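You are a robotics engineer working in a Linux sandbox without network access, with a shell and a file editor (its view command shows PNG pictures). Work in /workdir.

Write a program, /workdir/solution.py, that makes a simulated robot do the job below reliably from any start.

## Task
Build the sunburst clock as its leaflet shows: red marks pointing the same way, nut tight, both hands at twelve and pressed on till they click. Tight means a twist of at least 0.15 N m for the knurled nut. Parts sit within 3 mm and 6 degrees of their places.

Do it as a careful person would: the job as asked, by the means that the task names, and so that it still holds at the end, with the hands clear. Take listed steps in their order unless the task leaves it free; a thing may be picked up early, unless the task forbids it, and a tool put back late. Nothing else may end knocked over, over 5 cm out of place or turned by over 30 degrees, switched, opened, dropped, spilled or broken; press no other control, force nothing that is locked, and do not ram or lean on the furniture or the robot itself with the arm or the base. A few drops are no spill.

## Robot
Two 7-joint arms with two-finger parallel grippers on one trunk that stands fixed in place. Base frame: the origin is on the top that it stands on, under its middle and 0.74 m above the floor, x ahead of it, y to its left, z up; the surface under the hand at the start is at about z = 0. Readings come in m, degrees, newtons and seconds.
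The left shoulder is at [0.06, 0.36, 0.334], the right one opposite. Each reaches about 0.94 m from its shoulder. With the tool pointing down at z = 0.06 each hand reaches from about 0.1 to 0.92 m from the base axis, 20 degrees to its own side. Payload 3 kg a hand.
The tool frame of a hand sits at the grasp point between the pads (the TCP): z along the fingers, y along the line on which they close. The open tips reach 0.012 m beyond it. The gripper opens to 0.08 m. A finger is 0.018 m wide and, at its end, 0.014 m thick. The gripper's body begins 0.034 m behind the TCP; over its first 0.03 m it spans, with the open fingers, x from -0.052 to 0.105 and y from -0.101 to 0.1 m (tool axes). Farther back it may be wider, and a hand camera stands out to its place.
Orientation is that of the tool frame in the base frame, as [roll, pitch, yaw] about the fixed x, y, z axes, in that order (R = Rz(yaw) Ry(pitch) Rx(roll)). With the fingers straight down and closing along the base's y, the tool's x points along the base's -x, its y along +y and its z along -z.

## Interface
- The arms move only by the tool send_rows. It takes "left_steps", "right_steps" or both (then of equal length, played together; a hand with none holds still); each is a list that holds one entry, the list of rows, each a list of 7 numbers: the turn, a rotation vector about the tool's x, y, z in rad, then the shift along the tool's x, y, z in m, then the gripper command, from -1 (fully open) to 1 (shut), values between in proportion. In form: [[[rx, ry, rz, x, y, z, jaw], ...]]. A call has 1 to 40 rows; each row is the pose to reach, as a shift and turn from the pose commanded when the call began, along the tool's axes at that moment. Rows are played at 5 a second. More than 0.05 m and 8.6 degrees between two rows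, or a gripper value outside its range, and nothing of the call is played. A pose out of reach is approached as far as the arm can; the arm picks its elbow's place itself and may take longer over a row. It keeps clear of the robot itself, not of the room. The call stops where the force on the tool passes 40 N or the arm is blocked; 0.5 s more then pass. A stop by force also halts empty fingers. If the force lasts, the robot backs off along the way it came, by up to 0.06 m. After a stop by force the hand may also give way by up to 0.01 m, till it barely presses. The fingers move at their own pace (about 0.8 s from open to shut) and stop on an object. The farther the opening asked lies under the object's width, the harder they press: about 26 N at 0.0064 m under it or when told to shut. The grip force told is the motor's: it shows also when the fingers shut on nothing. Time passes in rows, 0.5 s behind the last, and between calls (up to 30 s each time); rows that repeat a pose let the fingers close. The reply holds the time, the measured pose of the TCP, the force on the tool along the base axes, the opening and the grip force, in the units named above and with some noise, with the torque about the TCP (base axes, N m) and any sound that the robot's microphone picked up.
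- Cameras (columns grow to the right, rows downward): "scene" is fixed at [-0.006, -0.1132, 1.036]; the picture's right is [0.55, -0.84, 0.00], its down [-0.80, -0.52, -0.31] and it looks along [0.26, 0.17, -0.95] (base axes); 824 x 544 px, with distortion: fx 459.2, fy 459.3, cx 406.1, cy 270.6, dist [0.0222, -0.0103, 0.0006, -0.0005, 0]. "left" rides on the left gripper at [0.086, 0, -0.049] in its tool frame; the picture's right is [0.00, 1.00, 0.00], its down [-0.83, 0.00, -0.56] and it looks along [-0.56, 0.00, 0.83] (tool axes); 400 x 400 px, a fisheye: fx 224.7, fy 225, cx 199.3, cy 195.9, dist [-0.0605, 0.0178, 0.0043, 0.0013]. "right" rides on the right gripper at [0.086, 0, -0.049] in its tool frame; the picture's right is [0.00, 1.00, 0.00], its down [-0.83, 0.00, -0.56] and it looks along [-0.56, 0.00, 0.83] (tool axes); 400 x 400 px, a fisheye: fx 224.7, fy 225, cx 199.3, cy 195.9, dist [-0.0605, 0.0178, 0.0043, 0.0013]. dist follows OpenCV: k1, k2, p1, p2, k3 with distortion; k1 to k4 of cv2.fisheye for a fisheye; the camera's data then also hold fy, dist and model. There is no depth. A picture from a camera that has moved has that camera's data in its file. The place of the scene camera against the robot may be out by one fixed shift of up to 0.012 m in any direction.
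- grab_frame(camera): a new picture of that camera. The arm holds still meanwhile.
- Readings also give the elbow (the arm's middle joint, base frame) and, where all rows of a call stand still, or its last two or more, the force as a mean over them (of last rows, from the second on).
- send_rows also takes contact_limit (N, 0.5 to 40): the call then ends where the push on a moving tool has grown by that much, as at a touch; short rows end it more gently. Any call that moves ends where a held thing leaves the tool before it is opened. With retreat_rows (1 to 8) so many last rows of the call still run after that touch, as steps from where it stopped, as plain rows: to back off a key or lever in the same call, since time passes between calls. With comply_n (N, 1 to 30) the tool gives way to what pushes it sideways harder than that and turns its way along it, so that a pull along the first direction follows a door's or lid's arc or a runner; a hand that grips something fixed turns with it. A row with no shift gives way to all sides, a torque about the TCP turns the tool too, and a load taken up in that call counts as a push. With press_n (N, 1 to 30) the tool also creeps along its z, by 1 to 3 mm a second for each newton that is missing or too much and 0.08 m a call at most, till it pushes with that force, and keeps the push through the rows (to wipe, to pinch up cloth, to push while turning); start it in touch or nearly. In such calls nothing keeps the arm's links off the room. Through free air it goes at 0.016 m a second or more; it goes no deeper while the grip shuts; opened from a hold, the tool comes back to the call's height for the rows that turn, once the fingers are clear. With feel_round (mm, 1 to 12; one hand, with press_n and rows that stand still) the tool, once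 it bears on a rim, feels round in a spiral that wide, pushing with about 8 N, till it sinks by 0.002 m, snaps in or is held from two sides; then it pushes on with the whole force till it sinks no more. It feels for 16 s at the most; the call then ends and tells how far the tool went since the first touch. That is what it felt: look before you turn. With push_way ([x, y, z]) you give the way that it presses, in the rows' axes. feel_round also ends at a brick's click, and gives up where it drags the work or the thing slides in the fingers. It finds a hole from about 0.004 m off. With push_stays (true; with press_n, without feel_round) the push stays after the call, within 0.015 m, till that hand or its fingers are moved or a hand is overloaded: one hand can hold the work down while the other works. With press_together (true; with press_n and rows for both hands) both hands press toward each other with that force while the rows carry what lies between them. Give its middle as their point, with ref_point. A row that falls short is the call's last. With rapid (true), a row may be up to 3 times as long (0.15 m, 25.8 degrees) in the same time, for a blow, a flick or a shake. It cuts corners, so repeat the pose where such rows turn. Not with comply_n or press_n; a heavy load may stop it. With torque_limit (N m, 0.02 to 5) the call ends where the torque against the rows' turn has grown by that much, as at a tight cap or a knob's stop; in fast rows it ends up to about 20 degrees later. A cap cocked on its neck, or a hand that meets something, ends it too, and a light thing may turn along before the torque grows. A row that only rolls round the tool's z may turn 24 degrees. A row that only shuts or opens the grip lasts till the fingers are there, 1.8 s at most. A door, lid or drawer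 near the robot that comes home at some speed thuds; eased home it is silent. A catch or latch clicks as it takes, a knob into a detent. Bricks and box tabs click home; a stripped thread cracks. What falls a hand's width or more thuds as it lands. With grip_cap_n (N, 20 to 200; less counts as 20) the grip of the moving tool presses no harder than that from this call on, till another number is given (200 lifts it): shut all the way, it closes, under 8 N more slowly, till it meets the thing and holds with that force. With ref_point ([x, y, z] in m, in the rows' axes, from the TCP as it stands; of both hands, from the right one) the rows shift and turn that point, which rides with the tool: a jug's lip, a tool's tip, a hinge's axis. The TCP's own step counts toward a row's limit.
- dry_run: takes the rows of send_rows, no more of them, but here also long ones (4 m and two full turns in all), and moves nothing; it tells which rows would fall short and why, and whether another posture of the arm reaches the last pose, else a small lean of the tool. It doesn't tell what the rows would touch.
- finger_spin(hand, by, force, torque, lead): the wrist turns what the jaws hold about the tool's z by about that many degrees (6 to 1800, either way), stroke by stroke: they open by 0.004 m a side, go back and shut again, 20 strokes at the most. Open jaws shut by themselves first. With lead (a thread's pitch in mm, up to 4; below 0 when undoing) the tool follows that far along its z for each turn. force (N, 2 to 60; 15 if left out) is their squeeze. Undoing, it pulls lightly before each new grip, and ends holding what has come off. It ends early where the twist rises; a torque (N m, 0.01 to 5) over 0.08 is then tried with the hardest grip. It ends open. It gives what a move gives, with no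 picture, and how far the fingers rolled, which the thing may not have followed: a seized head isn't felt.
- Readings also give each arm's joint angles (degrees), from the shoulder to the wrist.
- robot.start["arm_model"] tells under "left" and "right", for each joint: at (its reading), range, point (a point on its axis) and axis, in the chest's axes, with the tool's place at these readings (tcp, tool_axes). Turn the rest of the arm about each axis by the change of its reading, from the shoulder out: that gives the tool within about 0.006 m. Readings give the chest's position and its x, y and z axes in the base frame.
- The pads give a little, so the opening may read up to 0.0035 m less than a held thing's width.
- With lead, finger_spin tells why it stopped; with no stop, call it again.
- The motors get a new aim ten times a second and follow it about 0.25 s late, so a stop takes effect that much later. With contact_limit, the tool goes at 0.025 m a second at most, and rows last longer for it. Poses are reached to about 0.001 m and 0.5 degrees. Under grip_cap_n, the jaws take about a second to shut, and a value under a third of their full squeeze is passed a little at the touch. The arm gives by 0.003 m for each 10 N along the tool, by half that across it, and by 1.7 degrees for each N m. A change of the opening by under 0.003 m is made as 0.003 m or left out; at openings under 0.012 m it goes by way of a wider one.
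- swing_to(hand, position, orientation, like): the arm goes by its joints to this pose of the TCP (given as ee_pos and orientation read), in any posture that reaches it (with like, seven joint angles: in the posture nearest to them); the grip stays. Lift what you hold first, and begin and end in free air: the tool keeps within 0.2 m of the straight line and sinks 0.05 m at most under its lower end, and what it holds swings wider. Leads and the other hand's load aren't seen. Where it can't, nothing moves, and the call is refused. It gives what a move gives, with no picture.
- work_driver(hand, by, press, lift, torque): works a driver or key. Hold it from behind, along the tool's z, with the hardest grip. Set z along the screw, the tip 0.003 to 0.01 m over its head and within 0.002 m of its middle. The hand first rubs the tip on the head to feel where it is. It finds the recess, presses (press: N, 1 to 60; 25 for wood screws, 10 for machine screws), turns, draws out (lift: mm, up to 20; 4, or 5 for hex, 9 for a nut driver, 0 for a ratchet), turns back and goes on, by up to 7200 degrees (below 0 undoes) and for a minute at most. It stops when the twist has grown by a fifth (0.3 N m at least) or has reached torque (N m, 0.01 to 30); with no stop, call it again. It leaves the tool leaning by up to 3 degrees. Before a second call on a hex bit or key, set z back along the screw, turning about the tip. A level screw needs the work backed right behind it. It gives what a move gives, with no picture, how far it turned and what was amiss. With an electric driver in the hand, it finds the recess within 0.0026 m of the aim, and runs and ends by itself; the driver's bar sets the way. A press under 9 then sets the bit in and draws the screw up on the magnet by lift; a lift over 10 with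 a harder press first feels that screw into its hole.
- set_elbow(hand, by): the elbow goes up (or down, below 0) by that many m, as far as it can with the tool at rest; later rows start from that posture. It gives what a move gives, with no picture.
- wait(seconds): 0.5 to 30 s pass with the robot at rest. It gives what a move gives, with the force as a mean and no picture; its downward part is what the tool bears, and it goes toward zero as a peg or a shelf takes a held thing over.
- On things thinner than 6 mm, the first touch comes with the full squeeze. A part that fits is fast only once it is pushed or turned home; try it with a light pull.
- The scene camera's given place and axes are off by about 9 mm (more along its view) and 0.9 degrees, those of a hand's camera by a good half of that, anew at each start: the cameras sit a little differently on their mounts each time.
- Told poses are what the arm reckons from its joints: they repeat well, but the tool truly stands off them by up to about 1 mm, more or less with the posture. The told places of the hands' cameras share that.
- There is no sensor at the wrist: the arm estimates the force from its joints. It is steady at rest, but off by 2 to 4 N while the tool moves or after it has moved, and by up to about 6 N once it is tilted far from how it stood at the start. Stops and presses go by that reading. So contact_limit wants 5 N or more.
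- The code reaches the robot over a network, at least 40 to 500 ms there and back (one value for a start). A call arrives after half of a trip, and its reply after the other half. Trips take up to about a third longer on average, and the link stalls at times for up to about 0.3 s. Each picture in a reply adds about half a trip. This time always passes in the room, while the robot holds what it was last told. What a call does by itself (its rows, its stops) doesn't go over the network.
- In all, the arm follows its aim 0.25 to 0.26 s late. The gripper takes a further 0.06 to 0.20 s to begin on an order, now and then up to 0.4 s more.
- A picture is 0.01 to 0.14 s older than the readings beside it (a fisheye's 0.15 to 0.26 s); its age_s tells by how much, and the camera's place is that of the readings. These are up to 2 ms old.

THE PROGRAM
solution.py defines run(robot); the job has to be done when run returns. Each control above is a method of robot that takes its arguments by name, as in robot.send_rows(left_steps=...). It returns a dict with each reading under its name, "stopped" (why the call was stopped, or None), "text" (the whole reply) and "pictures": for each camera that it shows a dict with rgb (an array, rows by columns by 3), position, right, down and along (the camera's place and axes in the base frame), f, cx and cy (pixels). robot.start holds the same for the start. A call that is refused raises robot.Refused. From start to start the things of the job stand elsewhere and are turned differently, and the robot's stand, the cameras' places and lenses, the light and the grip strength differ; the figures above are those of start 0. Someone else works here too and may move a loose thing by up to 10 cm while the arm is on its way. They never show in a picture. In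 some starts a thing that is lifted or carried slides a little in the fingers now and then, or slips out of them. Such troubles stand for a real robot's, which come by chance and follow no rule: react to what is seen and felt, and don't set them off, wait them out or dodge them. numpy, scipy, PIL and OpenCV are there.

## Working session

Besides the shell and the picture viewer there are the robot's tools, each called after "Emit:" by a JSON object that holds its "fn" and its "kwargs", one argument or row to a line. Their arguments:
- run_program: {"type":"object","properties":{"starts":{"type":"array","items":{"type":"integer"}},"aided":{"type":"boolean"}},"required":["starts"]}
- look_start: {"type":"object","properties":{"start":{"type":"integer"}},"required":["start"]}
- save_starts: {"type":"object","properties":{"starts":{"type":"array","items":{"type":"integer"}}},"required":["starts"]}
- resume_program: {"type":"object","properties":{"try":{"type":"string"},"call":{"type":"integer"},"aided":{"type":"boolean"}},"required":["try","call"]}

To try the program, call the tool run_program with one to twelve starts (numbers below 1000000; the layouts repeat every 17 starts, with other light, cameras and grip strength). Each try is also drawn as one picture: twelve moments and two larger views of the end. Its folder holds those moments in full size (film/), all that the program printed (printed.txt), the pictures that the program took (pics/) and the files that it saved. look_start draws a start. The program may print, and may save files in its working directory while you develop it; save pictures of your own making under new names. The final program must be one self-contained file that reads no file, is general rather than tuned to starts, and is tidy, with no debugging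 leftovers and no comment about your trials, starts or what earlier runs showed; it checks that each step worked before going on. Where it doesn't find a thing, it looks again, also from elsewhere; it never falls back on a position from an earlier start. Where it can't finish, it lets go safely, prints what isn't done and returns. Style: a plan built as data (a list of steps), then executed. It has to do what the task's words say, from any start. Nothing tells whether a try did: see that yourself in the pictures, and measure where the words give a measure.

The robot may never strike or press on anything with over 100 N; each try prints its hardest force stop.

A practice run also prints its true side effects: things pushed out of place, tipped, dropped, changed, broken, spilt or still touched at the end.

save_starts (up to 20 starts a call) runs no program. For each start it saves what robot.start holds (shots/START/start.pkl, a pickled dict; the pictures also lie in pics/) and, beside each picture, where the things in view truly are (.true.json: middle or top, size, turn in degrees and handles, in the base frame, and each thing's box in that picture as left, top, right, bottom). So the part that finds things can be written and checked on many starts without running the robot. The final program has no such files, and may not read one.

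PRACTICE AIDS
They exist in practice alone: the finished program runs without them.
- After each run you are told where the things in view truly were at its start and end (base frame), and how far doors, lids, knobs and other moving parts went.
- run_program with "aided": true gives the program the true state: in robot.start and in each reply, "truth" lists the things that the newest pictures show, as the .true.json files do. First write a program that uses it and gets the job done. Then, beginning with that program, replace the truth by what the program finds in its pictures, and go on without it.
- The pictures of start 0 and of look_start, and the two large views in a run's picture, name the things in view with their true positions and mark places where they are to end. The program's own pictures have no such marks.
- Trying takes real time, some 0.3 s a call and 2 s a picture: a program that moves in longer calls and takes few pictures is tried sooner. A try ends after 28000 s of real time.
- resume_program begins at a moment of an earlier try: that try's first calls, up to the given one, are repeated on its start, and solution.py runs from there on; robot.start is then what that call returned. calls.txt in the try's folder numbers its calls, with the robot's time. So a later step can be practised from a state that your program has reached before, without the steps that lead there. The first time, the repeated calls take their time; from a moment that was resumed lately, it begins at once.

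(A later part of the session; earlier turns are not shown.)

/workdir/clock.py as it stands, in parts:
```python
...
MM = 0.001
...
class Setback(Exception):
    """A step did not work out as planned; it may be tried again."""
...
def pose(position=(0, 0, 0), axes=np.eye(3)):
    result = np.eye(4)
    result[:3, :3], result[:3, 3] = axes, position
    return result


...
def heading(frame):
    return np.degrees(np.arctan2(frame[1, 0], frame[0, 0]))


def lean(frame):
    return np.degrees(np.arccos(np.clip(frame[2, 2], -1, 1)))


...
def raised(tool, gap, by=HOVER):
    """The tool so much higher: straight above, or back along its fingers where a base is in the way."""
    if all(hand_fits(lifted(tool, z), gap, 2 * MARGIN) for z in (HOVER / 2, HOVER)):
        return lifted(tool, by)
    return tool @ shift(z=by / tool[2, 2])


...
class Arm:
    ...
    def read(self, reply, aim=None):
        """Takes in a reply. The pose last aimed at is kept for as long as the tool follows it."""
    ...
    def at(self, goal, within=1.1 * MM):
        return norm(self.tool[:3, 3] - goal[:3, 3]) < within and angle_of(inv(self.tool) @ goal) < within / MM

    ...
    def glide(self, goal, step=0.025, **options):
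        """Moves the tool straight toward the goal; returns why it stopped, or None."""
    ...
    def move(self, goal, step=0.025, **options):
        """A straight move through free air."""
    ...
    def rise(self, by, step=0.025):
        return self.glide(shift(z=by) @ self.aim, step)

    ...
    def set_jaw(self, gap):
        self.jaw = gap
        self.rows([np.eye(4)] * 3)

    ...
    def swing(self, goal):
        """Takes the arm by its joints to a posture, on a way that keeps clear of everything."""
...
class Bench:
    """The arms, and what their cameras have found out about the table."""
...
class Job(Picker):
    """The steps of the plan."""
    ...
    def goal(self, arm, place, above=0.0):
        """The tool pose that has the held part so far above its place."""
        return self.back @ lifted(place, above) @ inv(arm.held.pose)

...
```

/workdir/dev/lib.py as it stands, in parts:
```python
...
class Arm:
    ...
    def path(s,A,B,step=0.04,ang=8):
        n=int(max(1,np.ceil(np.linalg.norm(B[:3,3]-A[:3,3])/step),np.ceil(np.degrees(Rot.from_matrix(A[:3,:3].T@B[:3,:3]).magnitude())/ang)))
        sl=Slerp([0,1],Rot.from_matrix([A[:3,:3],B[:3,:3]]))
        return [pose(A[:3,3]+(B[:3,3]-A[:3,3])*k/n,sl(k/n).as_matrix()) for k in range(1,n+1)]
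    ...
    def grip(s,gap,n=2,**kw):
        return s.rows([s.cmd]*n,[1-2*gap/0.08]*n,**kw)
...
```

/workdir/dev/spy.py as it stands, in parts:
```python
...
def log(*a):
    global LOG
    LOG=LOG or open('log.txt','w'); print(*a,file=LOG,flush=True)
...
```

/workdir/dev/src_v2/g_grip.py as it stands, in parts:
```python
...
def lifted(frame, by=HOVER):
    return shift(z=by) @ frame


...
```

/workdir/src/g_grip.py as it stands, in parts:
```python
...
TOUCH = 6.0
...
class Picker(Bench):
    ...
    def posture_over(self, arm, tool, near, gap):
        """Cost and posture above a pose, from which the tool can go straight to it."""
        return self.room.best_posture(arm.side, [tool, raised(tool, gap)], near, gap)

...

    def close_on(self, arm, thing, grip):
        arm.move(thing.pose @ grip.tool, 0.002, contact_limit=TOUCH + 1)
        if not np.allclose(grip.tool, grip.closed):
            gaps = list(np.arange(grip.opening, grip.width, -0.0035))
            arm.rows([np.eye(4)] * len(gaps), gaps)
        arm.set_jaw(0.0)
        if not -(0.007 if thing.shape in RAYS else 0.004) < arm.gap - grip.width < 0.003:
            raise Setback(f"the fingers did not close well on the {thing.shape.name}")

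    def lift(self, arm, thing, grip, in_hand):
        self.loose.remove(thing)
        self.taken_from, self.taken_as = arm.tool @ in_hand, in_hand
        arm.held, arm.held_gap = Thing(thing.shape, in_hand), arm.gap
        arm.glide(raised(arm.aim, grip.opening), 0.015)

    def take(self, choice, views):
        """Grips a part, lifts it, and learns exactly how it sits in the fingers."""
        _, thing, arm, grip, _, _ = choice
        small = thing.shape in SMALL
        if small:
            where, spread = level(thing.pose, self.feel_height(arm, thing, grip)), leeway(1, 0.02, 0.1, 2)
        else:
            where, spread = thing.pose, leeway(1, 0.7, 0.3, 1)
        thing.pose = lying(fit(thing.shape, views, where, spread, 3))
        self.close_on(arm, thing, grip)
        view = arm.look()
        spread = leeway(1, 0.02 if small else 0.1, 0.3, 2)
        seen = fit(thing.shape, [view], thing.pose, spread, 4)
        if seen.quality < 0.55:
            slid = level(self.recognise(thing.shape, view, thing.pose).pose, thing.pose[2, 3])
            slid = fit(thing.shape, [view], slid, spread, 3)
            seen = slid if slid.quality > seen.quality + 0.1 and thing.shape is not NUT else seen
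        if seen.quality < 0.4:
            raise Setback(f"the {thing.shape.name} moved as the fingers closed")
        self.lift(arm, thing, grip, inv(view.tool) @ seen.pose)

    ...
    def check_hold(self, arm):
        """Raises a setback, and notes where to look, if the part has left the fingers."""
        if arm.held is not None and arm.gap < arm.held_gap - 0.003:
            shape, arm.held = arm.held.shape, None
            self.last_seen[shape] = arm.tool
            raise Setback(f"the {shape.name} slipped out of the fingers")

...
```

```bash
cd /workdir && for r in 048_start18 048_start21 048_start28 050_start34 050_start35 050_start38 051_start44 051_start45; do echo "#### $r"; grep -A16 "^choice None" runs/$r/log.txt | grep -v "fit#.*confirm\|recognise.*q=0.[0-5]" | cut -c1-215 | head -24; done
```

```text
#### 048_start18
choice None
choice ('left', 'cost 14.0 drawback 9.9 yaw -168 tilt 20 x -41 open 30 parked -50.0', array([ 19.,  16.,  13., 155., 146., -30.,  -6.]), array([246.46, 398.  ,  10.53]))
   fit#121 recognise long brown ray q=0.74 n=90 d=[-0.12 -0.75  0.2   0.03 -0.08 -0.17] at=[247.22 397.98  10.73]
   fit#121 recognise long brown ray q=0.74 n=90 d=[ 1.35 -0.91  0.23  0.03 -0.07  1.67] at=[247.24 397.93  10.76]
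 #122 approach l {'contact_limit': 8.0} z=42.8 F=[2.8, 0.0, 0.4] T=0.29 gap=0.0304/0.1 
   fit#124 approach long brown ray q=0.62 n=90 d=[-0.29 -0.08 -0.05 -0.02 -0.03  0.16] at=[247.34 397.7   10.68]
 #125 close_on l {'contact_limit': 7.0} z=26.3 F=[-0.3, 0.2, 1.2] T=0.21 gap=0.0304/0.0 
 #133 set_down l {'contact_limit': 8.0} z=29.4 F=[0.6, 0.1, -0.3] T=0.08 gap=0.0189/22.5 
 #134 set_down l {'contact_limit': 6.0} z=25.1 F=[1.7, 0.1, 0.0] T=0.18 gap=0.0187/22.6 
choice ('left', 'cost 6.0 drawback 0.0 yaw 180 tilt 0 x 0 open 32 parked -50.0', array([-52.,  19.,  51., 149., 141., -24., -47.]), array([338.82, 413.13,  10.84]))
   fit#141 recognise long brown ray q=0.92 n=90 d=[ 6.43  0.45  0.16 -0.06  0.11  2.49] at=[337.34 419.4   11.  ]
   fit#141 recognise long brown ray q=0.92 n=90 d=[ 0.36 -0.1   0.07 -0.04  0.08 -0.78] at=[337.34 419.5   10.91]
--
choice None
choice ('left', 'cost 5.8 drawback 3.5 yaw -40 tilt 20 x 1 open 18 parked -50.0', array([ 62.,  28.,  22., 136.,   2.,   1., -34.]), array([  85.31, -219.83,    0.32]))
   fit#551 recognise minute hand q=0.91 n=70 d=[-0.74  0.4   0.2   0.08 -0.01  0.24] at=[  85.16 -220.66    0.52]
   fit#551 recognise minute hand q=0.93 n=70 d=[ 0.65 -0.    0.18  0.08 -0.01  0.53] at=[  85.12 -220.71    0.5 ]
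 #552 approach l {'contact_limit': 8.0} z=32.4 F=[1.8, 0.3, 0.0] T=0.26 gap=0.0185/0.1 
 #553 approach l {'contact_limit': 8.0} z=33.8 F=[0.9, 0.8, -1.1] T=0.14 gap=0.0185/0.1 
   fit#555 approach minute hand q=0.67 n=69 d=[-0.45 -0.1   0.55  0.1   0.03 -0.31] at=[  85.35 -221.11    1.05]
 #556 close_on l {'contact_limit': 7.0} z=17.7 F=[1.0, 1.8, 0.1] T=0.34 gap=0.0185/0.0 
 #562 set_down l {} z=108.9 F=[1.6, -0.3, 0.3] T=0.15 gap=0.0/18.0 ['heard: thud', 'stopped (left hand): the held thing left the tool; the commanded pose is now the measured one']
   fit#573 seek minute hand q=0.80 n=140 d=[ 1.26  0.72 -0.06 -0.03  0.02  0.07] at=[ 164.09 -202.5    -0.06]
#### 048_start21
choice None
choice ('right', 'cost 12.7 drawback 10.0 yaw 40 tilt 52 x 6 open 49 parked -50.0', array([ 42.,  12.,  32., 159.,   6.,  62.,   9.]), array([  46.43, -246.95,   -0.33]))
   fit#436 recognise hour hand q=0.98 n=55 d=[-1.09 -1.27  0.05  0.   -0.03  0.93] at=[  46.98 -245.36   -0.28]
   fit#436 recognise hour hand q=0.98 n=55 d=[ 0.84 -0.46  0.08  0.   -0.02 -0.35] at=[  46.98 -245.35   -0.25]
 #437 approach r {'contact_limit': 8.0} z=31.9 F=[-0.7, -0.7, -3.2] T=0.04 gap=0.0494/0.1 
   fit#439 approach hour hand q=0.95 n=56 d=[-0.12 -0.4  -0.01  0.07 -0.03 -0.16] at=[  46.94 -244.95   -0.29]
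 #440 close_on r {'contact_limit': 7.0} z=15.5 F=[-2.6, -2.0, -0.9] T=0.17 gap=0.0494/0.1 
   fit#444 recognise hour hand q=0.77 n=48 d=[ 0.03  0.05  0.24 -0.06 -0.05  5.94] at=[  32.58 -237.75   -0.06]
   fit#444 recognise hour hand q=0.79 n=47 d=[ 0.04  0.03  0.26 -0.06 -0.06  0.13] at=[  32.56 -237.74   -0.03]
 #448 set_down r {'contact_limit': 8.0} z=19.5 F=[1.5, -1.3, -0.4] T=0.19 gap=0.0106/39.9 
 #449 set_down r {'contact_limit': 6.0} z=15.5 F=[-0.2, -2.4, 3.5] T=0.06 gap=0.0106/40.0 
choice ('right', 'cost 2.9 drawback 0.0 yaw 0 tilt 0 x 0 open 23 parked -50.0', array([  11.,    3.,    3.,  167.,   -1.,   10., -165.]), array([ 382.9 , -276.65,    0.  ]))
#### 048_start28
choice None
choice ('left', 'cost 5.7 drawback 3.5 yaw 160 tilt 20 x -1 open 18 parked -50.0', array([ 50.,  35.,  27., 123.,   0.,  12., -50.]), array([ 166.59, -261.26,   -0.24]))
   fit#442 recognise hour hand q=0.90 n=49 d=[-0.82  0.12  0.21 -0.02 -0.11 -0.17] at=[ 166.85 -260.48   -0.03]
   fit#442 recognise hour hand q=0.90 n=49 d=[ 0.59  0.45  0.28 -0.02 -0.11  0.34] at=[ 166.91 -260.43    0.04]
 #443 approach l {'contact_limit': 8.0} z=32.5 F=[1.0, 0.4, -0.2] T=-0.02 gap=0.0178/0.1 
   fit#445 approach hour hand q=0.84 n=45 d=[-0.03  0.22  0.21 -0.02 -0.14  0.07] at=[ 167.08 -260.5     0.18]
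 #446 close_on l {'contact_limit': 7.0} z=16.5 F=[2.7, 1.0, 0.2] T=0.06 gap=0.0178/0.0 
   fit#449 recognise hour hand q=0.79 n=24 d=[-0.76  0.46  0.52  0.    0.01  1.34] at=[ 167.57 -260.23    0.71]
   fit#449 recognise hour hand q=0.74 n=23 d=[-0.83  0.07  0.51 -0.   -0.02  0.19] at=[ 167.53 -260.27    0.69]
 #454 set_down l {'contact_limit': 8.0} z=19.1 F=[0.8, 1.2, -0.8] T=0.07 gap=0.0106/37.2 
 #455 set_down l {'contact_limit': 6.0} z=16.6 F=[0.6, 1.0, 0.0] T=-0.07 gap=0.0106/37.0 ['stopped in row 5 (left hand): the force on the tool changed by as much as was asked; the commanded pose now li']
#### 050_start34
choice None
choice ('left', 'cost 7.4 drawback 4.5 yaw 30 tilt 30 x 1 open 18 parked -50.0', array([ 51.,  35.,  43., 137.,  34., -13., -68.]), array([  35.31, -229.89,   -0.45]))
   fit#529 recognise minute hand q=0.90 n=70 d=[-0.14  1.21  0.38 -0.1   0.04 -0.19] at=[  34.5  -228.98   -0.07]
   fit#529 recognise minute hand q=0.91 n=70 d=[ 1.06  0.35  0.38 -0.1   0.05  0.11] at=[  34.48 -229.     -0.08]
 #530 approach l {'contact_limit': 8.0} z=32.1 F=[-0.9, 0.2, 2.1] T=0.31 gap=0.0184/0.0 
   fit#532 approach minute hand q=0.61 n=69 d=[ 0.22  0.02  0.39 -0.09  0.07  0.7 ] at=[  34.65 -228.86    0.31]
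 #533 close_on l {'contact_limit': 7.0} z=17.7 F=[0.6, 1.0, 1.5] T=0.31 gap=0.0184/0.0 
 #537 lift l {} z=64.1 F=[-1.4, -0.3, -0.1] T=0.2 gap=0.0108/32.0 ["stopped in row 5 (left hand): the arm was blocked (arm near the robot's body); the commanded pose is now the m"]
 #540 set_down l {'contact_limit': 8.0} z=19.5 F=[-0.3, 1.6, 0.8] T=0.43 gap=0.0108/32.4 
 #541 set_down l {'contact_limit': 6.0} z=17.6 F=[-1.0, 2.1, 5.5] T=0.39 gap=0.0108/31.9 
#### 050_start35
choice None
choice ('left', 'cost 14.2 drawback 11.5 yaw 12 tilt 45 x -26 open 34 parked -50.0', array([ 12.,   1.,  19., 165., -33.,  56., -10.]), array([244.3 , 396.62,  10.43]))
   fit#94 recognise long brown ray q=0.74 n=90 d=[ 0.94 -2.77 -0.08  0.01 -0.03 -0.49] at=[246.92 397.93  10.35]
   fit#94 recognise long brown ray q=0.74 n=90 d=[-0.12  0.41 -0.12  0.   -0.01 -0.53] at=[246.92 397.95  10.31]
 #95 approach l {'contact_limit': 8.0} z=43.9 F=[0.3, -1.0, 0.2] T=-0.1 gap=0.0325/0.1 
   fit#97 approach long brown ray q=0.61 n=90 d=[-0.21 -0.77  0.16  0.02 -0.16  0.39] at=[247.71 397.82  10.51]
 #98 close_on l {'contact_limit': 7.0} z=28.2 F=[0.2, -1.2, 1.4] T=-0.11 gap=0.0325/0.0 
   fit#102 recognise long brown ray q=0.65 n=81 d=[-0.11  0.34  0.03 -0.01  0.02  0.26] at=[238.1  410.14  10.54]
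 #105 set_down l {'contact_limit': 8.0} z=30.9 F=[0.1, 0.4, 0.7] T=-0.01 gap=0.0182/42.6 
 #106 set_down l {'contact_limit': 6.0} z=27.4 F=[0.5, 0.4, 1.6] T=-0.04 gap=0.0182/43.5 ['stopped in row 6 (left hand): the force on the tool changed by as much as was asked; the commanded pose now li']
choice ('left', 'cost 5.4 drawback 1.5 yaw 180 tilt 0 x -25 open 29 parked -50.0', array([  36.,   19.,  -51.,  149., -141.,  -24., -131.]), array([336.97, 412.22,   9.8 ]))
   fit#115 recognise long brown ray q=0.96 n=90 d=[ 0.61 -0.49 -0.04 -0.02  0.04  0.09] at=[337.36 412.9    9.76]
   fit#115 recognise long brown ray q=0.97 n=90 d=[ 0.61 -0.5  -0.04  0.    0.04 -0.87] at=[337.35 412.91   9.76]
--
choice None
choice ('left', 'cost 6.1 drawback 3.5 yaw -40 tilt 20 x 1 open 18 parked -50.0', array([ 62.,  28.,  22., 135.,   1.,   1., -32.]), array([  85.26, -222.53,   -0.1 ]))
   fit#583 recognise minute hand q=0.94 n=70 d=[ 1.53 -0.29  0.13  0.08 -0.02 -0.37] at=[  85.05 -220.99    0.04]
   fit#583 recognise minute hand q=0.94 n=70 d=[ 0.18  0.14  0.21  0.08 -0.03  0.55] at=[  85.07 -220.9     0.11]
 #584 approach l {'contact_limit': 8.0} z=31.6 F=[1.5, -1.2, 1.0] T=-0.11 gap=0.0179/0.1 
   fit#586 approach minute hand q=0.55 n=69 d=[-0.3  -0.22  0.76  0.13  0.06 -0.46] at=[  85.35 -221.2     0.8 ]
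 #587 close_on l {'contact_limit': 7.0} z=16.7 F=[2.2, 0.4, 1.0] T=-0.01 gap=0.0179/0.1 
 #596 set_down l {'contact_limit': 8.0} z=18.0 F=[0.6, -0.3, -0.4] T=0.02 gap=0.0105/43.0 
 #597 set_down l {'contact_limit': 6.0} z=16.6 F=[1.6, -0.7, 0.4] T=-0.01 gap=0.0105/43.2 ['stopped in row 5 (left hand): the force on the tool changed by as much as was asked; the commanded pose now li']
choice ('left', 'cost 1.5 drawback 0.0 yaw 0 tilt 0 x 0 open 23 parked -50.0', array([  45.,   33.,   10.,  113.,  -10.,   34., -118.]), array([ 408.51, -141.75,    0.  ]))
#### 050_start38
choice None
choice ('right', 'cost 12.9 drawback 10.0 yaw 40 tilt 52 x 6 open 49 parked -50.0', array([ 41.,  11.,  32., 159.,   6.,  62.,   9.]), array([  46.23, -248.39,    0.15]))
   fit#453 recognise hour hand q=0.96 n=55 d=[-1.6  -1.63 -0.06  0.01 -0.04  1.08] at=[  47.13 -246.29    0.09]
   fit#453 recognise hour hand q=0.98 n=55 d=[ 0.87  0.54  0.01  0.   -0.03 -0.59] at=[  47.15 -246.23    0.16]
 #454 approach r {'contact_limit': 8.0} z=32.3 F=[-0.1, 2.2, 2.1] T=-0.09 gap=0.0486/0.1 
   fit#456 approach hour hand q=0.98 n=56 d=[-0.28 -0.13 -0.01  0.04 -0.05 -0.02] at=[  47.36 -246.      0.14]
 #457 close_on r {'contact_limit': 7.0} z=16.4 F=[-1.1, 2.7, 2.1] T=0.16 gap=0.0486/0.1 
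   fit#461 recognise hour hand q=0.88 n=48 d=[ 0.66  0.17 -0.07  0.    0.02  5.47] at=[  33.34 -239.09    0.08]
   fit#461 recognise hour hand q=0.92 n=48 d=[ 0.62  0.04  0.03 -0.    0.01 -0.22] at=[  33.35 -239.02    0.17]
 #465 set_down r {'contact_limit': 8.0} z=18.7 F=[-1.2, 2.2, -0.5] T=-0.14 gap=0.0108/23.8 
 #466 set_down r {'contact_limit': 6.0} z=15.8 F=[-1.5, 1.9, -0.6] T=-0.12 gap=0.0108/23.6 ['stopped in row 5 (right hand): the force on the tool changed by as much as was asked; the commanded pose now l']
choice ('right', 'cost 3.0 drawback 0.0 yaw 0 tilt 0 x 0 open 23 parked -50.0', array([  11.,    3.,    4.,  167.,   -1.,   10., -165.]), array([ 382.48, -276.94,    0.  ]))
#### 051_start44
choice None
choice ('right', 'cost 9.0 drawback 6.7 yaw -30 tilt 52 x -1 open 18 parked -50.0', array([ 13.,   5., -14., 167.,  -1.,  60.,  -2.]), array([ 193.64, -369.94,   -0.11]))
   fit#604 recognise minute hand q=0.94 n=70 d=[-0.89  0.11 -0.07 -0.01  0.03  0.38] at=[ 194.46 -369.59   -0.18]
   fit#604 recognise minute hand q=0.94 n=70 d=[-0.88  0.13 -0.07 -0.01  0.03 -0.72] at=[ 194.45 -369.59   -0.18]
 #605 approach r {'contact_limit': 8.0} z=32.2 F=[0.7, -3.0, 1.1] T=0.08 gap=0.0183/0.1 
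   fit#607 approach minute hand q=0.93 n=70 d=[-0.06  0.12 -0.13 -0.    0.06 -0.23] at=[ 194.57 -369.65   -0.31]
 #608 close_on r {'contact_limit': 7.0} z=16.1 F=[0.5, -1.4, 1.7] T=0.1 gap=0.0183/0.1 
   fit#611 recognise minute hand q=0.84 n=61 d=[ 0.34 -0.12 -0.15  0.    0.03 -0.73] at=[ 194.65 -369.69   -0.46]
   fit#611 recognise minute hand q=0.85 n=61 d=[ 1.13  1.15 -0.12 -0.01  0.04 -1.46] at=[ 194.65 -369.7    -0.43]
 #615 set_down r {'contact_limit': 8.0} z=20.0 F=[1.9, 1.8, -1.4] T=-0.34 gap=0.0109/37.7 
 #616 set_down r {'contact_limit': 6.0} z=16.1 F=[0.4, 0.0, 1.7] T=-0.13 gap=0.0109/37.8 
choice ('right', 'cost 1.1 drawback 0.0 yaw 0 tilt 0 x 0 open 23 parked -50.0', array([  12.,    7.,    7.,  160.,   -4.,   13., -156.]), array([ 411.29, -226.7 ,    0.  ]))
#### 051_start45
choice None
choice None
   fit#226 seek short teal ray q=0.46 n=277 d=[-0.6  -0.21  0.84 -0.01 -0.    0.34] at=[540.37 327.49   0.84]
   fit#226 seek short teal ray q=0.49 n=59 d=[ 0.9  -1.85 -0.06 -0.01  0.    1.5 ] at=[ -77.96 -325.71   -0.06]
   fit#226 seek short teal ray q=0.63 n=290 d=[-0.1  -0.9   0.49  0.03 -0.01 -0.01] at=[534.89 320.16  10.49]
   fit#226 seek short teal ray q=0.49 n=59 d=[ 1.21 -0.67 -0.04 -0.01  0.01  1.57] at=[ -71.   -321.05    9.96]
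choice ('left', 'cost 1.5 drawback 0.0 yaw 180 tilt 0 x 0 open 32 parked -50.0', array([ 34.,  18., -26., 141.,  20.,  24.,  97.]), array([534.89, 320.16,  10.49]))
   fit#231 recognise short teal ray q=0.96 n=76 d=[-1.24  2.06 -0.55 -0.    0.07 -0.05] at=[533.27 318.38   9.93]
   fit#231 recognise short teal ray q=0.97 n=76 d=[ 1.19 -0.23 -0.56 -0.    0.09  0.87] at=[533.29 318.37   9.93]
 #232 approach l {'contact_limit': 8.0} z=40.0 F=[-0.1, 0.1, -0.1] T=0.06 gap=0.0317/0.1 
   fit#234 approach short teal ray q=0.92 n=76 d=[-0.24  0.25 -0.07 -0.   -0.   -0.14] at=[533.11 318.07   9.86]
   fit#234 take short teal ray q=0.89 n=152 d=[ 0.16 -0.1  -0.13 -0.12 -0.05  0.02] at=[533.17 318.25   9.73]
 #235 close_on l {'contact_limit': 7.0} z=24.3 F=[0.1, -1.3, 0.9] T=0.04 gap=0.0317/0.1 
   fit#238 take short teal ray q=0.97 n=69 d=[ 0.02 -0.45  0.03  0.01 -0.13 -0.28] at=[533.6  318.39   9.76]
   fit#245 fit_held short teal ray q=0.82 n=68 d=[ 0.39 -0.08 -0.48 -0.32 -0.25  0.09] at=[-0.71 -0.35 14.69]
   fit#245 see_back clock back q=0.81 n=253 d=[-0.82 -1.4  -1.16 -0.23  0.16  0.43] at=[311.23  46.    -0.75]
 #246 lower l {'contact_limit': 8.0} z=43.1 F=[0.7, -0.4, 1.1] T=0.03 gap=0.0246/38.6 
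--
choice None
choice ('left', 'cost 5.5 drawback 3.5 yaw 160 tilt 20 x -1 open 18 parked -50.0', array([ 53.,  36.,  25., 119.,   1.,  13., -48.]), array([ 168.33, -260.36,   -0.58]))
   fit#438 recognise hour hand q=0.88 n=49 d=[-0.52 -1.38 -0.51  0.03  0.14 -0.44] at=[ 167.06 -259.61   -1.09]
   fit#438 recognise hour hand q=0.90 n=49 d=[ 0.73  0.26 -0.54  0.03  0.13 -4.41] at=[ 167.   -259.62   -1.12]
 #439 approach l {'contact_limit': 8.0} z=31.4 F=[1.0, -0.4, 0.4] T=0.06 gap=0.018/0.1 
   fit#441 approach hour hand q=0.82 n=45 d=[ 0.4  -0.44  0.11  0.02  0.16  0.1 ] at=[ 166.5  -259.93   -1.01]
```

```bash
cd /workdir && python - <<'EOF'
p='src/g_grip.py'; s=open(p).read()
s=s.replace('''    def close_on(self, arm, thing, grip):
        arm.move(thing.pose @ grip.tool, 0.002, contact_limit=TOUCH + 1)
''','''    def close_on(self, arm, thing, grip, deep=False):
        """Shuts the fingers on a part; for a deep grip they first go down to whatever is beneath them."""
        arm.move(thing.pose @ grip.tool, 0.002, contact_limit=TOUCH + 1)
        if deep and arm.glide(lifted(thing.pose @ grip.tool, -5 * MM), 0.7 * MM, contact_limit=TOUCH):
            arm.rise(0.5 * MM)
''')
s=s.replace('''        self.close_on(arm, thing, grip)
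        view = arm.look()
        where = view.tool''','''        self.close_on(arm, thing, grip, deep=True)
        view = arm.look()
        where = view.tool''')
s=s.replace('''        arm.glide(raised(arm.aim, grip.opening), 0.015)
''','''        arm.glide(raised(arm.aim, grip.opening), 0.015)
        self.check_hold(arm)
''')
open(p,'w').write(s)
EOF
bash dev/build.sh
cat > dev/drop.py <<'EOF'
"""dev only: lets parts fall on purpose, to exercise the recovery"""
import sys; sys.path[:0]=['/workdir','/workdir/dev']
import spy, clock as C, numpy as np
def install(job,seed,share=0.6,modes=(0,1,2)):
    rng=np.random.default_rng(seed); done=set(); orig=C.Job.carry_over
    def carry_over(self,arm,place):
        key=len(self.mounted)
        if key not in done:
            done.add(key); mode=rng.choice(modes); f=rng.uniform(.15,.85)
            if rng.random()<share:
                posture=self.posture_over(arm,self.goal(arm,place),arm.posture,arm.gap)[1]
                if mode==2 and posture is not None: arm.swing(posture)
                if mode==1 and posture is not None:
                    route=arm.route(posture)
                    if route:
                        pts=np.vstack([np.linspace(a,b,20) for a,b in zip([arm.posture,*route],route)])
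                        try: arm.swing(pts[int(f*len(pts))])
                        except C.Setback: pass
                name=arm.held.shape.name; at=(arm.tool@arm.held.pose)[:3,3]*1e3
                arm.set_jaw(arm.gap+0.006); arm.set_jaw(0.0)
                spy.log('DROP',key+1,name,'mode',mode,at.round())
                raise C.Setback(f'DROP mode {mode}')
        orig(self,arm,place)
    C.Job.carry_over=carry_over
    look=C.Bench.seek_near
    def seek_near(self,shape,place):
        r=look(self,shape,place); key=shape.name.split()[-2 if ' ' in shape.name else 0]
        t=self.loose[-1] if r else None
        spy.log('   seek_near',shape.name,(place*1e3).round(),r and (t.pose[:3,3]*1e3).round(1),r and (round(C.heading(t.pose)),round(C.lean(t.pose))),
                [(u['centre'],u['yaw'],u['tilt']) for u in self.arms['left'].robot.truth or [] if key in u['name']])
        return r
    C.Bench.seek_near=seek_near
def run(robot,**k):
    seed=int(abs(robot.start['right_ee_pos'][0]*1e4+robot.start['left_ee_pos'][1]*1e7))
    spy.run(robot,prepare=lambda job: install(job,seed,**k))
EOF
cat > solution.py <<'EOF'
import sys; sys.path[:0]=['/workdir','/workdir/dev']; import drop
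def run(robot): drop.run(robot,share=0.4)
EOF
```

```text
(no output)
```

Emit:
{"fn": "run_program", "kwargs": {
  "starts": [39,43,46,5,22,18],
  "aided": true
}}

```text
start 39: the program ran to its end; ended at 1138 s after 749 calls; force stops 1, the hardest at 40 N; side effects: none; picture: runs/053_start39/film.png
truly, at the start (base frame, m): clock back middle [0.304, 0.062, 0.028], turned -107.0 degrees; long brown ray middle [0.205, 0.352, 0.014], turned 80.0 degrees; long brown ray middle [0.298, 0.339, 0.014], turned 82.0 degrees; long brown ray middle [0.39, 0.326, 0.014], turned 84.0 degrees; short teal ray middle [0.249, 0.332, 0.014], turned 80.0 degrees; short teal ray middle [0.342, 0.319, 0.014], turned 82.0 degrees; short teal ray middle [0.435, 0.306, 0.014], turned 84.0 degrees; clock dial middle [0.444, -0.258, 0.007], turned -133.0 degrees; knurled nut middle [0.312, -0.175, 0.005], turned -1.0 degrees; short hour hand middle [0.307, -0.236, 0.005], turned 68.0 degrees; long minute hand middle [0.235, -0.258, 0.005], turned -110.0 degrees; clock leaflet middle [0.66, 0.081, 0.133], turned -91.0 degrees; star middle [0.29, 0.5, 0.035], turned -90.0 degrees; medium tree tier middle [0.445, 0.635, 0.031], turned -108.0 degrees; ray rest middle [0.317, 0.328, 0.005], turned -98.0 degrees; yellow peg light middle [0.309, 0.547, 0.025], turned -150.0 degrees
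truly, at the end (base frame, m): clock back middle [0.303, 0.062, 0.028], turned -106.0 degrees; long brown ray middle [0.271, 0.156, 0.022], turned 104.0 degrees; long brown ray middle [0.225, 0.0, 0.022], turned -136.0 degrees; long brown ray middle [0.383, 0.039, 0.022], turned -16.0 degrees; short teal ray middle [0.35, 0.12, 0.022], turned 44.0 degrees; short teal ray middle [0.216, 0.087, 0.022], turned 164.0 degrees; short teal ray middle [0.312, -0.013, 0.022], turned -76.0 degrees; clock dial middle [0.293, 0.065, 0.032], turned -106.0 degrees; knurled nut middle [0.293, 0.065, 0.033], turned -53.0 degrees; short hour hand middle [0.306, 0.061, 0.044], turned -106.0 degrees; long minute hand middle [0.313, 0.059, 0.053], turned -106.0 degrees; medium tree tier middle [0.445, 0.635, 0.031], turned -108.0 degrees; red peg light middle [0.271, 0.547, 0.025], turned -150.0 degrees; star middle [0.29, 0.5, 0.035], turned -90.0 degrees; peg block middle [0.29, 0.575, 0.008], turned -90.0 degrees
short teal ray at 10: the right arm found no free way
short teal ray at 10: the left arm found no free way
short teal ray at 10: the left arm found no free way
hour hand at twelve: DROP mode 2
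While recovering: the hour hand slipped out of the fingers
done 1352 s

start 43: the program ran to its end; ended at 1318 s after 852 calls; force stops 3, the hardest at 45 N; side effects: none; picture: runs/053_start43/film.png
truly, at the start (base frame, m): clock back middle [0.265, 0.109, 0.028], turned -91.0 degrees; long brown ray middle [0.261, 0.376, 0.014], turned 77.0 degrees; long brown ray middle [0.353, 0.358, 0.014], turned 79.0 degrees; long brown ray middle [0.445, 0.34, 0.014], turned 81.0 degrees; short teal ray middle [0.304, 0.353, 0.014], turned 77.0 degrees; short teal ray middle [0.397, 0.335, 0.014], turned 79.0 degrees; short teal ray middle [0.489, 0.317, 0.014], turned 81.0 degrees; clock dial middle [0.412, -0.166, 0.007], turned -103.0 degrees; knurled nut middle [0.274, -0.08, 0.005], turned -114.0 degrees; short hour hand middle [0.186, -0.139, 0.005], turned -118.0 degrees; long minute hand middle [0.222, -0.252, 0.005], turned 134.0 degrees; clock leaflet middle [0.603, 0.007, 0.133], turned -87.0 degrees; medium tree tier middle [0.395, 0.635, 0.031], turned -108.0 degrees; ray rest middle [0.372, 0.345, 0.005], turned -101.0 degrees; star middle [0.24, 0.5, 0.035], turned -90.0 degrees; yellow peg light middle [0.259, 0.547, 0.025], turned -150.0 degrees
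truly, at the end (base frame, m): clock back middle [0.264, 0.107, 0.028], turned -91.0 degrees; long brown ray middle [0.209, 0.19, 0.022], turned 119.0 degrees; long brown ray middle [0.206, 0.028, 0.022], turned -121.0 degrees; long brown ray middle [0.347, 0.106, 0.022], turned -1.0 degrees; short teal ray middle [0.175, 0.109, 0.022], turned 179.0 degrees; short teal ray middle [0.293, 0.037, 0.022], turned -61.0 degrees; short teal ray middle [0.296, 0.176, 0.022], turned 59.0 degrees; clock dial middle [0.254, 0.108, 0.032], turned -92.0 degrees; knurled nut middle [0.254, 0.108, 0.033], turned -154.0 degrees; short hour hand middle [0.268, 0.107, 0.044], turned -92.0 degrees; long minute hand middle [0.276, 0.107, 0.053], turned -90.0 degrees; yellow peg light middle [0.259, 0.655, 0.025], turned 90.0 degrees; yellow peg light middle [0.259, 0.619, 0.025], turned 130.0 degrees; medium tree tier middle [0.395, 0.635, 0.031], turned -108.0 degrees; red peg light middle [0.221, 0.655, 0.025], turned 90.0 degrees; yellow peg light middle [0.259, 0.583, 0.025], turned 170.0 degrees
short teal ray at 2: DROP mode 2
While recovering: the short teal ray slipped out of the fingers
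short teal ray at 2: the left arm did not get there (stopped in row 3 (left hand): the force on the tool changed by as much as was asked; the commanded pose now lies on the row's line, as far along as the tool got)
short teal ray at 2: the left arm did not get there (stopped in row 3 (left hand): the force on the tool changed by as much as was asked; the commanded pose now lies on the row's line, as far along as the tool got)
short teal ray at 2: the right arm did not get there (stopped in row 3 (right hand): the force on the tool changed by as much as was asked; the commanded pose now lies on the row's line, as far along as the tool got)
short teal ray at 2: the right arm did not get there (stopped in row 3 (right hand): the force on the tool changed by as much as was asked; the commanded pose now lies on the row's line, as far along as the tool got)
short teal ray at 6: DROP mode 0
While recovering: the short teal ray slipped out of the fingers
hour hand at twelve: DROP mode 1
While recovering: the hour hand slipped out of the fingers
done 1534 s

start 46: the program ran to its end; ended at 1278 s after 859 calls; force stops 0; side effects: none; picture: runs/053_start46/film.png
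truly, at the start (base frame, m): clock back middle [0.348, -0.247, 0.028], turned -87.0 degrees; long brown ray middle [0.258, 0.026, 0.014], turned 107.0 degrees; long brown ray middle [0.348, 0.053, 0.014], turned 109.0 degrees; short teal ray middle [0.217, -0.001, 0.014], turned 105.0 degrees; short teal ray middle [0.307, 0.026, 0.014], turned 107.0 degrees; short teal ray middle [0.397, 0.053, 0.014], turned 109.0 degrees; clock dial middle [0.432, -0.63, 0.007], turned 41.0 degrees; knurled nut middle [0.304, -0.483, 0.005], turned -23.0 degrees; short hour hand middle [0.257, -0.557, 0.005], turned -49.0 degrees; long minute hand middle [0.121, -0.66, 0.005], turned 175.0 degrees; clock leaflet middle [0.612, -0.316, 0.133], turned -89.0 degrees; ray rest middle [0.281, 0.024, 0.005], turned -73.0 degrees
truly, at the end (base frame, m): clock back middle [0.349, -0.247, 0.028], turned -85.0 degrees; long brown ray middle [0.286, -0.171, 0.022], turned 124.0 degrees; long brown ray middle [0.432, -0.24, 0.022], turned 5.0 degrees; long brown ray middle [0.298, -0.333, 0.022], turned -116.0 degrees; short teal ray middle [0.26, -0.255, 0.022], turned -175.0 degrees; short teal ray middle [0.384, -0.314, 0.022], turned -56.0 degrees; short teal ray middle [0.373, -0.177, 0.022], turned 65.0 degrees; clock dial middle [0.339, -0.248, 0.032], turned -86.0 degrees; knurled nut middle [0.339, -0.248, 0.033], turned -63.0 degrees; short hour hand middle [0.353, -0.247, 0.044], turned -84.0 degrees; long minute hand middle [0.36, -0.247, 0.053], turned -85.0 degrees; large tree tier middle [0.285, 0.67, 0.033], turned -78.0 degrees; small tree tier middle [0.44, 0.56, 0.03], turned -70.0 degrees
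long brown ray at 8: DROP mode 1
While recovering: the long brown ray slipped out of the fingers
short teal ray at 6: DROP mode 0
While recovering: the short teal ray slipped out of the fingers
dial on, red marks the same way: DROP mode 1
While recovering: the dial slipped out of the fingers
done 1586 s

start 5: the program ran to its end; ended at 1876 s after 883 calls; force stops 0; side effects: none; picture: runs/053_start5/film.png
truly, at the start (base frame, m): clock back middle [0.304, 0.062, 0.028], turned -107.0 degrees; long brown ray middle [0.205, 0.352, 0.014], turned 80.0 degrees; long brown ray middle [0.298, 0.339, 0.014], turned 82.0 degrees; long brown ray middle [0.39, 0.326, 0.014], turned 84.0 degrees; short teal ray middle [0.249, 0.332, 0.014], turned 80.0 degrees; short teal ray middle [0.342, 0.319, 0.014], turned 82.0 degrees; short teal ray middle [0.435, 0.306, 0.014], turned 84.0 degrees; clock dial middle [0.444, -0.258, 0.007], turned -133.0 degrees; knurled nut middle [0.312, -0.175, 0.005], turned -1.0 degrees; short hour hand middle [0.307, -0.236, 0.005], turned 68.0 degrees; long minute hand middle [0.235, -0.258, 0.005], turned -110.0 degrees; clock leaflet middle [0.66, 0.082, 0.133], turned -91.0 degrees; medium tree tier middle [0.445, 0.635, 0.031], turned -108.0 degrees; ray rest middle [0.317, 0.328, 0.005], turned -98.0 degrees; star middle [0.29, 0.5, 0.035], turned -90.0 degrees; yellow peg light middle [0.309, 0.547, 0.025], turned -150.0 degrees
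truly, at the end (base frame, m): clock back middle [0.304, 0.062, 0.028], turned -107.0 degrees; long brown ray middle [0.17, 0.386, 0.01], turned 108.0 degrees; long brown ray middle [0.225, 0.001, 0.022], turned -137.0 degrees; long brown ray middle [0.384, 0.038, 0.022], turned -17.0 degrees; short teal ray middle [0.251, 0.335, 0.014], turned 79.0 degrees; short teal ray middle [0.344, 0.321, 0.014], turned 81.0 degrees; short teal ray middle [0.436, 0.305, 0.014], turned 83.0 degrees; clock dial middle [0.444, -0.258, 0.007], turned -133.0 degrees; knurled nut middle [0.312, -0.175, 0.005], turned -1.0 degrees; short hour hand middle [0.307, -0.236, 0.005], turned 68.0 degrees; long minute hand middle [0.235, -0.258, 0.005], turned -110.0 degrees; yellow peg light middle [0.309, 0.655, 0.025], turned 90.0 degrees; red peg light middle [0.271, 0.655, 0.025], turned 90.0 degrees; yellow peg light middle [0.309, 0.619, 0.025], turned 130.0 degrees; red peg light middle [0.271, 0.619, 0.025], turned 130.0 degrees; yellow peg light middle [0.309, 0.583, 0.025], turned 170.0 degrees
long brown ray at 12: DROP mode 1
While recovering: the long brown ray slipped out of the fingers
long brown ray at 8: the fingers did not close well on the long brown ray
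long brown ray at 8: the long brown ray is out of reach
long brown ray at 8: the long brown ray is out of reach
long brown ray at 8: the long brown ray is out of reach
long brown ray at 8: the long brown ray is out of reach
long brown ray at 8: no long brown ray was found
long brown ray at 8: no long brown ray was found
long brown ray at 8: the long brown ray is out of reach
GAVE UP at long brown ray at 8

start 22: the program ran to its end; ended at 767 s after 511 calls; force stops 0; side effects: none; picture: runs/053_start22/film.png
truly, at the start (base frame, m): clock back middle [0.304, 0.062, 0.028], turned -107.0 degrees; long brown ray middle [0.205, 0.352, 0.014], turned 80.0 degrees; long brown ray middle [0.298, 0.339, 0.014], turned 82.0 degrees; long brown ray middle [0.39, 0.326, 0.014], turned 84.0 degrees; short teal ray middle [0.249, 0.332, 0.014], turned 80.0 degrees; short teal ray middle [0.342, 0.319, 0.014], turned 82.0 degrees; short teal ray middle [0.435, 0.306, 0.014], turned 84.0 degrees; clock dial middle [0.444, -0.258, 0.007], turned -133.0 degrees; knurled nut middle [0.312, -0.175, 0.005], turned -1.0 degrees; short hour hand middle [0.307, -0.236, 0.005], turned 68.0 degrees; long minute hand middle [0.235, -0.258, 0.005], turned -110.0 degrees; clock leaflet middle [0.66, 0.082, 0.133], turned -91.0 degrees; ray rest middle [0.317, 0.328, 0.005], turned -98.0 degrees; star middle [0.29, 0.5, 0.035], turned -90.0 degrees; yellow peg light middle [0.309, 0.547, 0.025], turned -150.0 degrees; medium tree tier middle [0.445, 0.635, 0.031], turned -108.0 degrees
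truly, at the end (base frame, m): clock back middle [0.374, 0.083, 0.028], turned -108.0 degrees; long brown ray middle [0.345, 0.178, 0.022], turned 102.0 degrees; long brown ray middle [0.295, 0.024, 0.022], turned -138.0 degrees; long brown ray middle [0.454, 0.057, 0.022], turned -18.0 degrees; short teal ray middle [0.45, 0.263, 0.01], turned 62.0 degrees; short teal ray middle [0.289, 0.111, 0.022], turned 162.0 degrees; short teal ray middle [0.382, 0.009, 0.022], turned -78.0 degrees; clock dial middle [0.444, -0.258, 0.007], turned -133.0 degrees; knurled nut middle [0.312, -0.175, 0.005], turned -1.0 degrees; short hour hand middle [0.307, -0.236, 0.005], turned 68.0 degrees; long minute hand middle [0.235, -0.258, 0.005], turned -110.0 degrees; yellow peg light middle [0.309, 0.655, 0.025], turned 90.0 degrees; red peg light middle [0.271, 0.655, 0.025], turned 90.0 degrees; yellow peg light middle [0.309, 0.619, 0.025], turned 130.0 degrees; red peg light middle [0.271, 0.619, 0.025], turned 130.0 degrees; yellow peg light middle [0.309, 0.583, 0.025], turned 170.0 degrees
long brown ray at 8: DROP mode 1
While recovering: the long brown ray slipped out of the fingers
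short teal ray at 6: DROP mode 0
While recovering: the short teal ray slipped out of the fingers
short teal ray at 10: the right arm found no free way
short teal ray at 10: the left arm found no free way
short teal ray at 10: DROP mode 1
While recovering: the short teal ray slipped out of the fingers
short teal ray at 10: the left arm did not get there (stopped in row 3 (left hand): the force on the tool changed by as much as was asked; the commanded pose now lies on the row's line, as far along as the tool got)
short teal ray at 10: the left arm did not get there (stopped in row 3 (left hand): the force on the tool changed by as much as was asked; the commanded pose now lies on the row's line, as far along as the tool got)
short teal ray at 10: the left arm did not get there (stopped in row 3 (left hand): the force on the tool changed by as much as was asked; the commanded pose now lies on the row's line, as far along as the tool got)
short teal ray at 10: the left arm did not get there (stopped in row 3 (left hand): the force on the tool changed by as much as was asked; the commanded pose now lies on the row's line, as far along as the tool got)
short teal ray at 10: the right arm did not get there (stopped in row 3 (right hand): the force on the tool changed by as much as was asked; the commanded pose now lies on the row's line, as far along as the tool got)
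GAVE UP at short teal ray at 10

start 18: the program ran to its end; ended at 4357 s after 2425 calls; force stops 0; side effects: none; picture: runs/053_start18/film.png
truly, at the start (base frame, m): clock back middle [0.351, 0.135, 0.028], turned -98.0 degrees; long brown ray middle [0.247, 0.404, 0.014], turned 97.0 degrees; long brown ray middle [0.339, 0.419, 0.014], turned 99.0 degrees; long brown ray middle [0.431, 0.434, 0.014], turned 101.0 degrees; short teal ray middle [0.295, 0.398, 0.014], turned 97.0 degrees; short teal ray middle [0.388, 0.413, 0.014], turned 99.0 degrees; short teal ray middle [0.48, 0.428, 0.014], turned 101.0 degrees; clock dial middle [0.409, -0.141, 0.007], turned -68.0 degrees; knurled nut middle [0.284, -0.172, 0.005], turned -100.0 degrees; short hour hand middle [0.234, -0.076, 0.005], turned 9.0 degrees; long minute hand middle [0.079, -0.2, 0.005], turned 18.0 degrees; clock leaflet middle [0.615, 0.105, 0.133], turned -90.0 degrees; ray rest middle [0.361, 0.413, 0.005], turned -81.0 degrees; star middle [0.24, 0.55, 0.035], turned -90.0 degrees; yellow peg light middle [0.259, 0.597, 0.025], turned -150.0 degrees; red peg light middle [0.221, 0.597, 0.025], turned -150.0 degrees
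truly, at the end (base frame, m): clock back middle [0.349, 0.136, 0.028], turned -99.0 degrees; long brown ray middle [0.305, 0.225, 0.022], turned 111.0 degrees; long brown ray middle [0.28, 0.065, 0.022], turned -129.0 degrees; long brown ray middle [0.431, 0.123, 0.022], turned -9.0 degrees; short teal ray middle [0.389, 0.199, 0.022], turned 51.0 degrees; short teal ray middle [0.26, 0.15, 0.022], turned 170.0 degrees; short teal ray middle [0.367, 0.063, 0.022], turned -69.0 degrees; clock dial middle [0.338, 0.137, 0.032], turned -99.0 degrees; knurled nut middle [0.339, 0.137, 0.033], turned -130.0 degrees; short hour hand middle [0.281, -0.037, 0.005], turned -138.0 degrees; long minute hand middle [0.079, -0.2, 0.005], turned 18.0 degrees; yellow peg light middle [0.259, 0.669, 0.025], turned 130.0 degrees; yellow peg light middle [0.259, 0.705, 0.025], turned 90.0 degrees; yellow peg light middle [0.259, 0.633, 0.025], turned 170.0 degrees; medium tree tier middle [0.395, 0.685, 0.031], turned -108.0 degrees; red peg light middle [0.221, 0.669, 0.025], turned 130.0 degrees
long brown ray at 8: the left arm found no free way
long brown ray at 8: DROP mode 0
While recovering: the long brown ray slipped out of the fingers
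short teal ray at 6: DROP mode 2
While recovering: the short teal ray slipped out of the fingers
dial on, red marks the same way: DROP mode 2
While recovering: the dial slipped out of the fingers
hour hand at twelve: DROP mode 1
While recovering: the hour hand slipped out of the fingers
hour hand at twelve: the hour hand is out of reach
hour hand at twelve: no hour hand was found
hour hand at twelve: no hour hand was found
hour hand at twelve: the hour hand is not where it was seen
hour hand at twelve: no hour hand was found
hour hand at twelve: no hour hand was found
hour hand at twelve: the hour hand is out of reach
GAVE UP at hour hand at twelve
```

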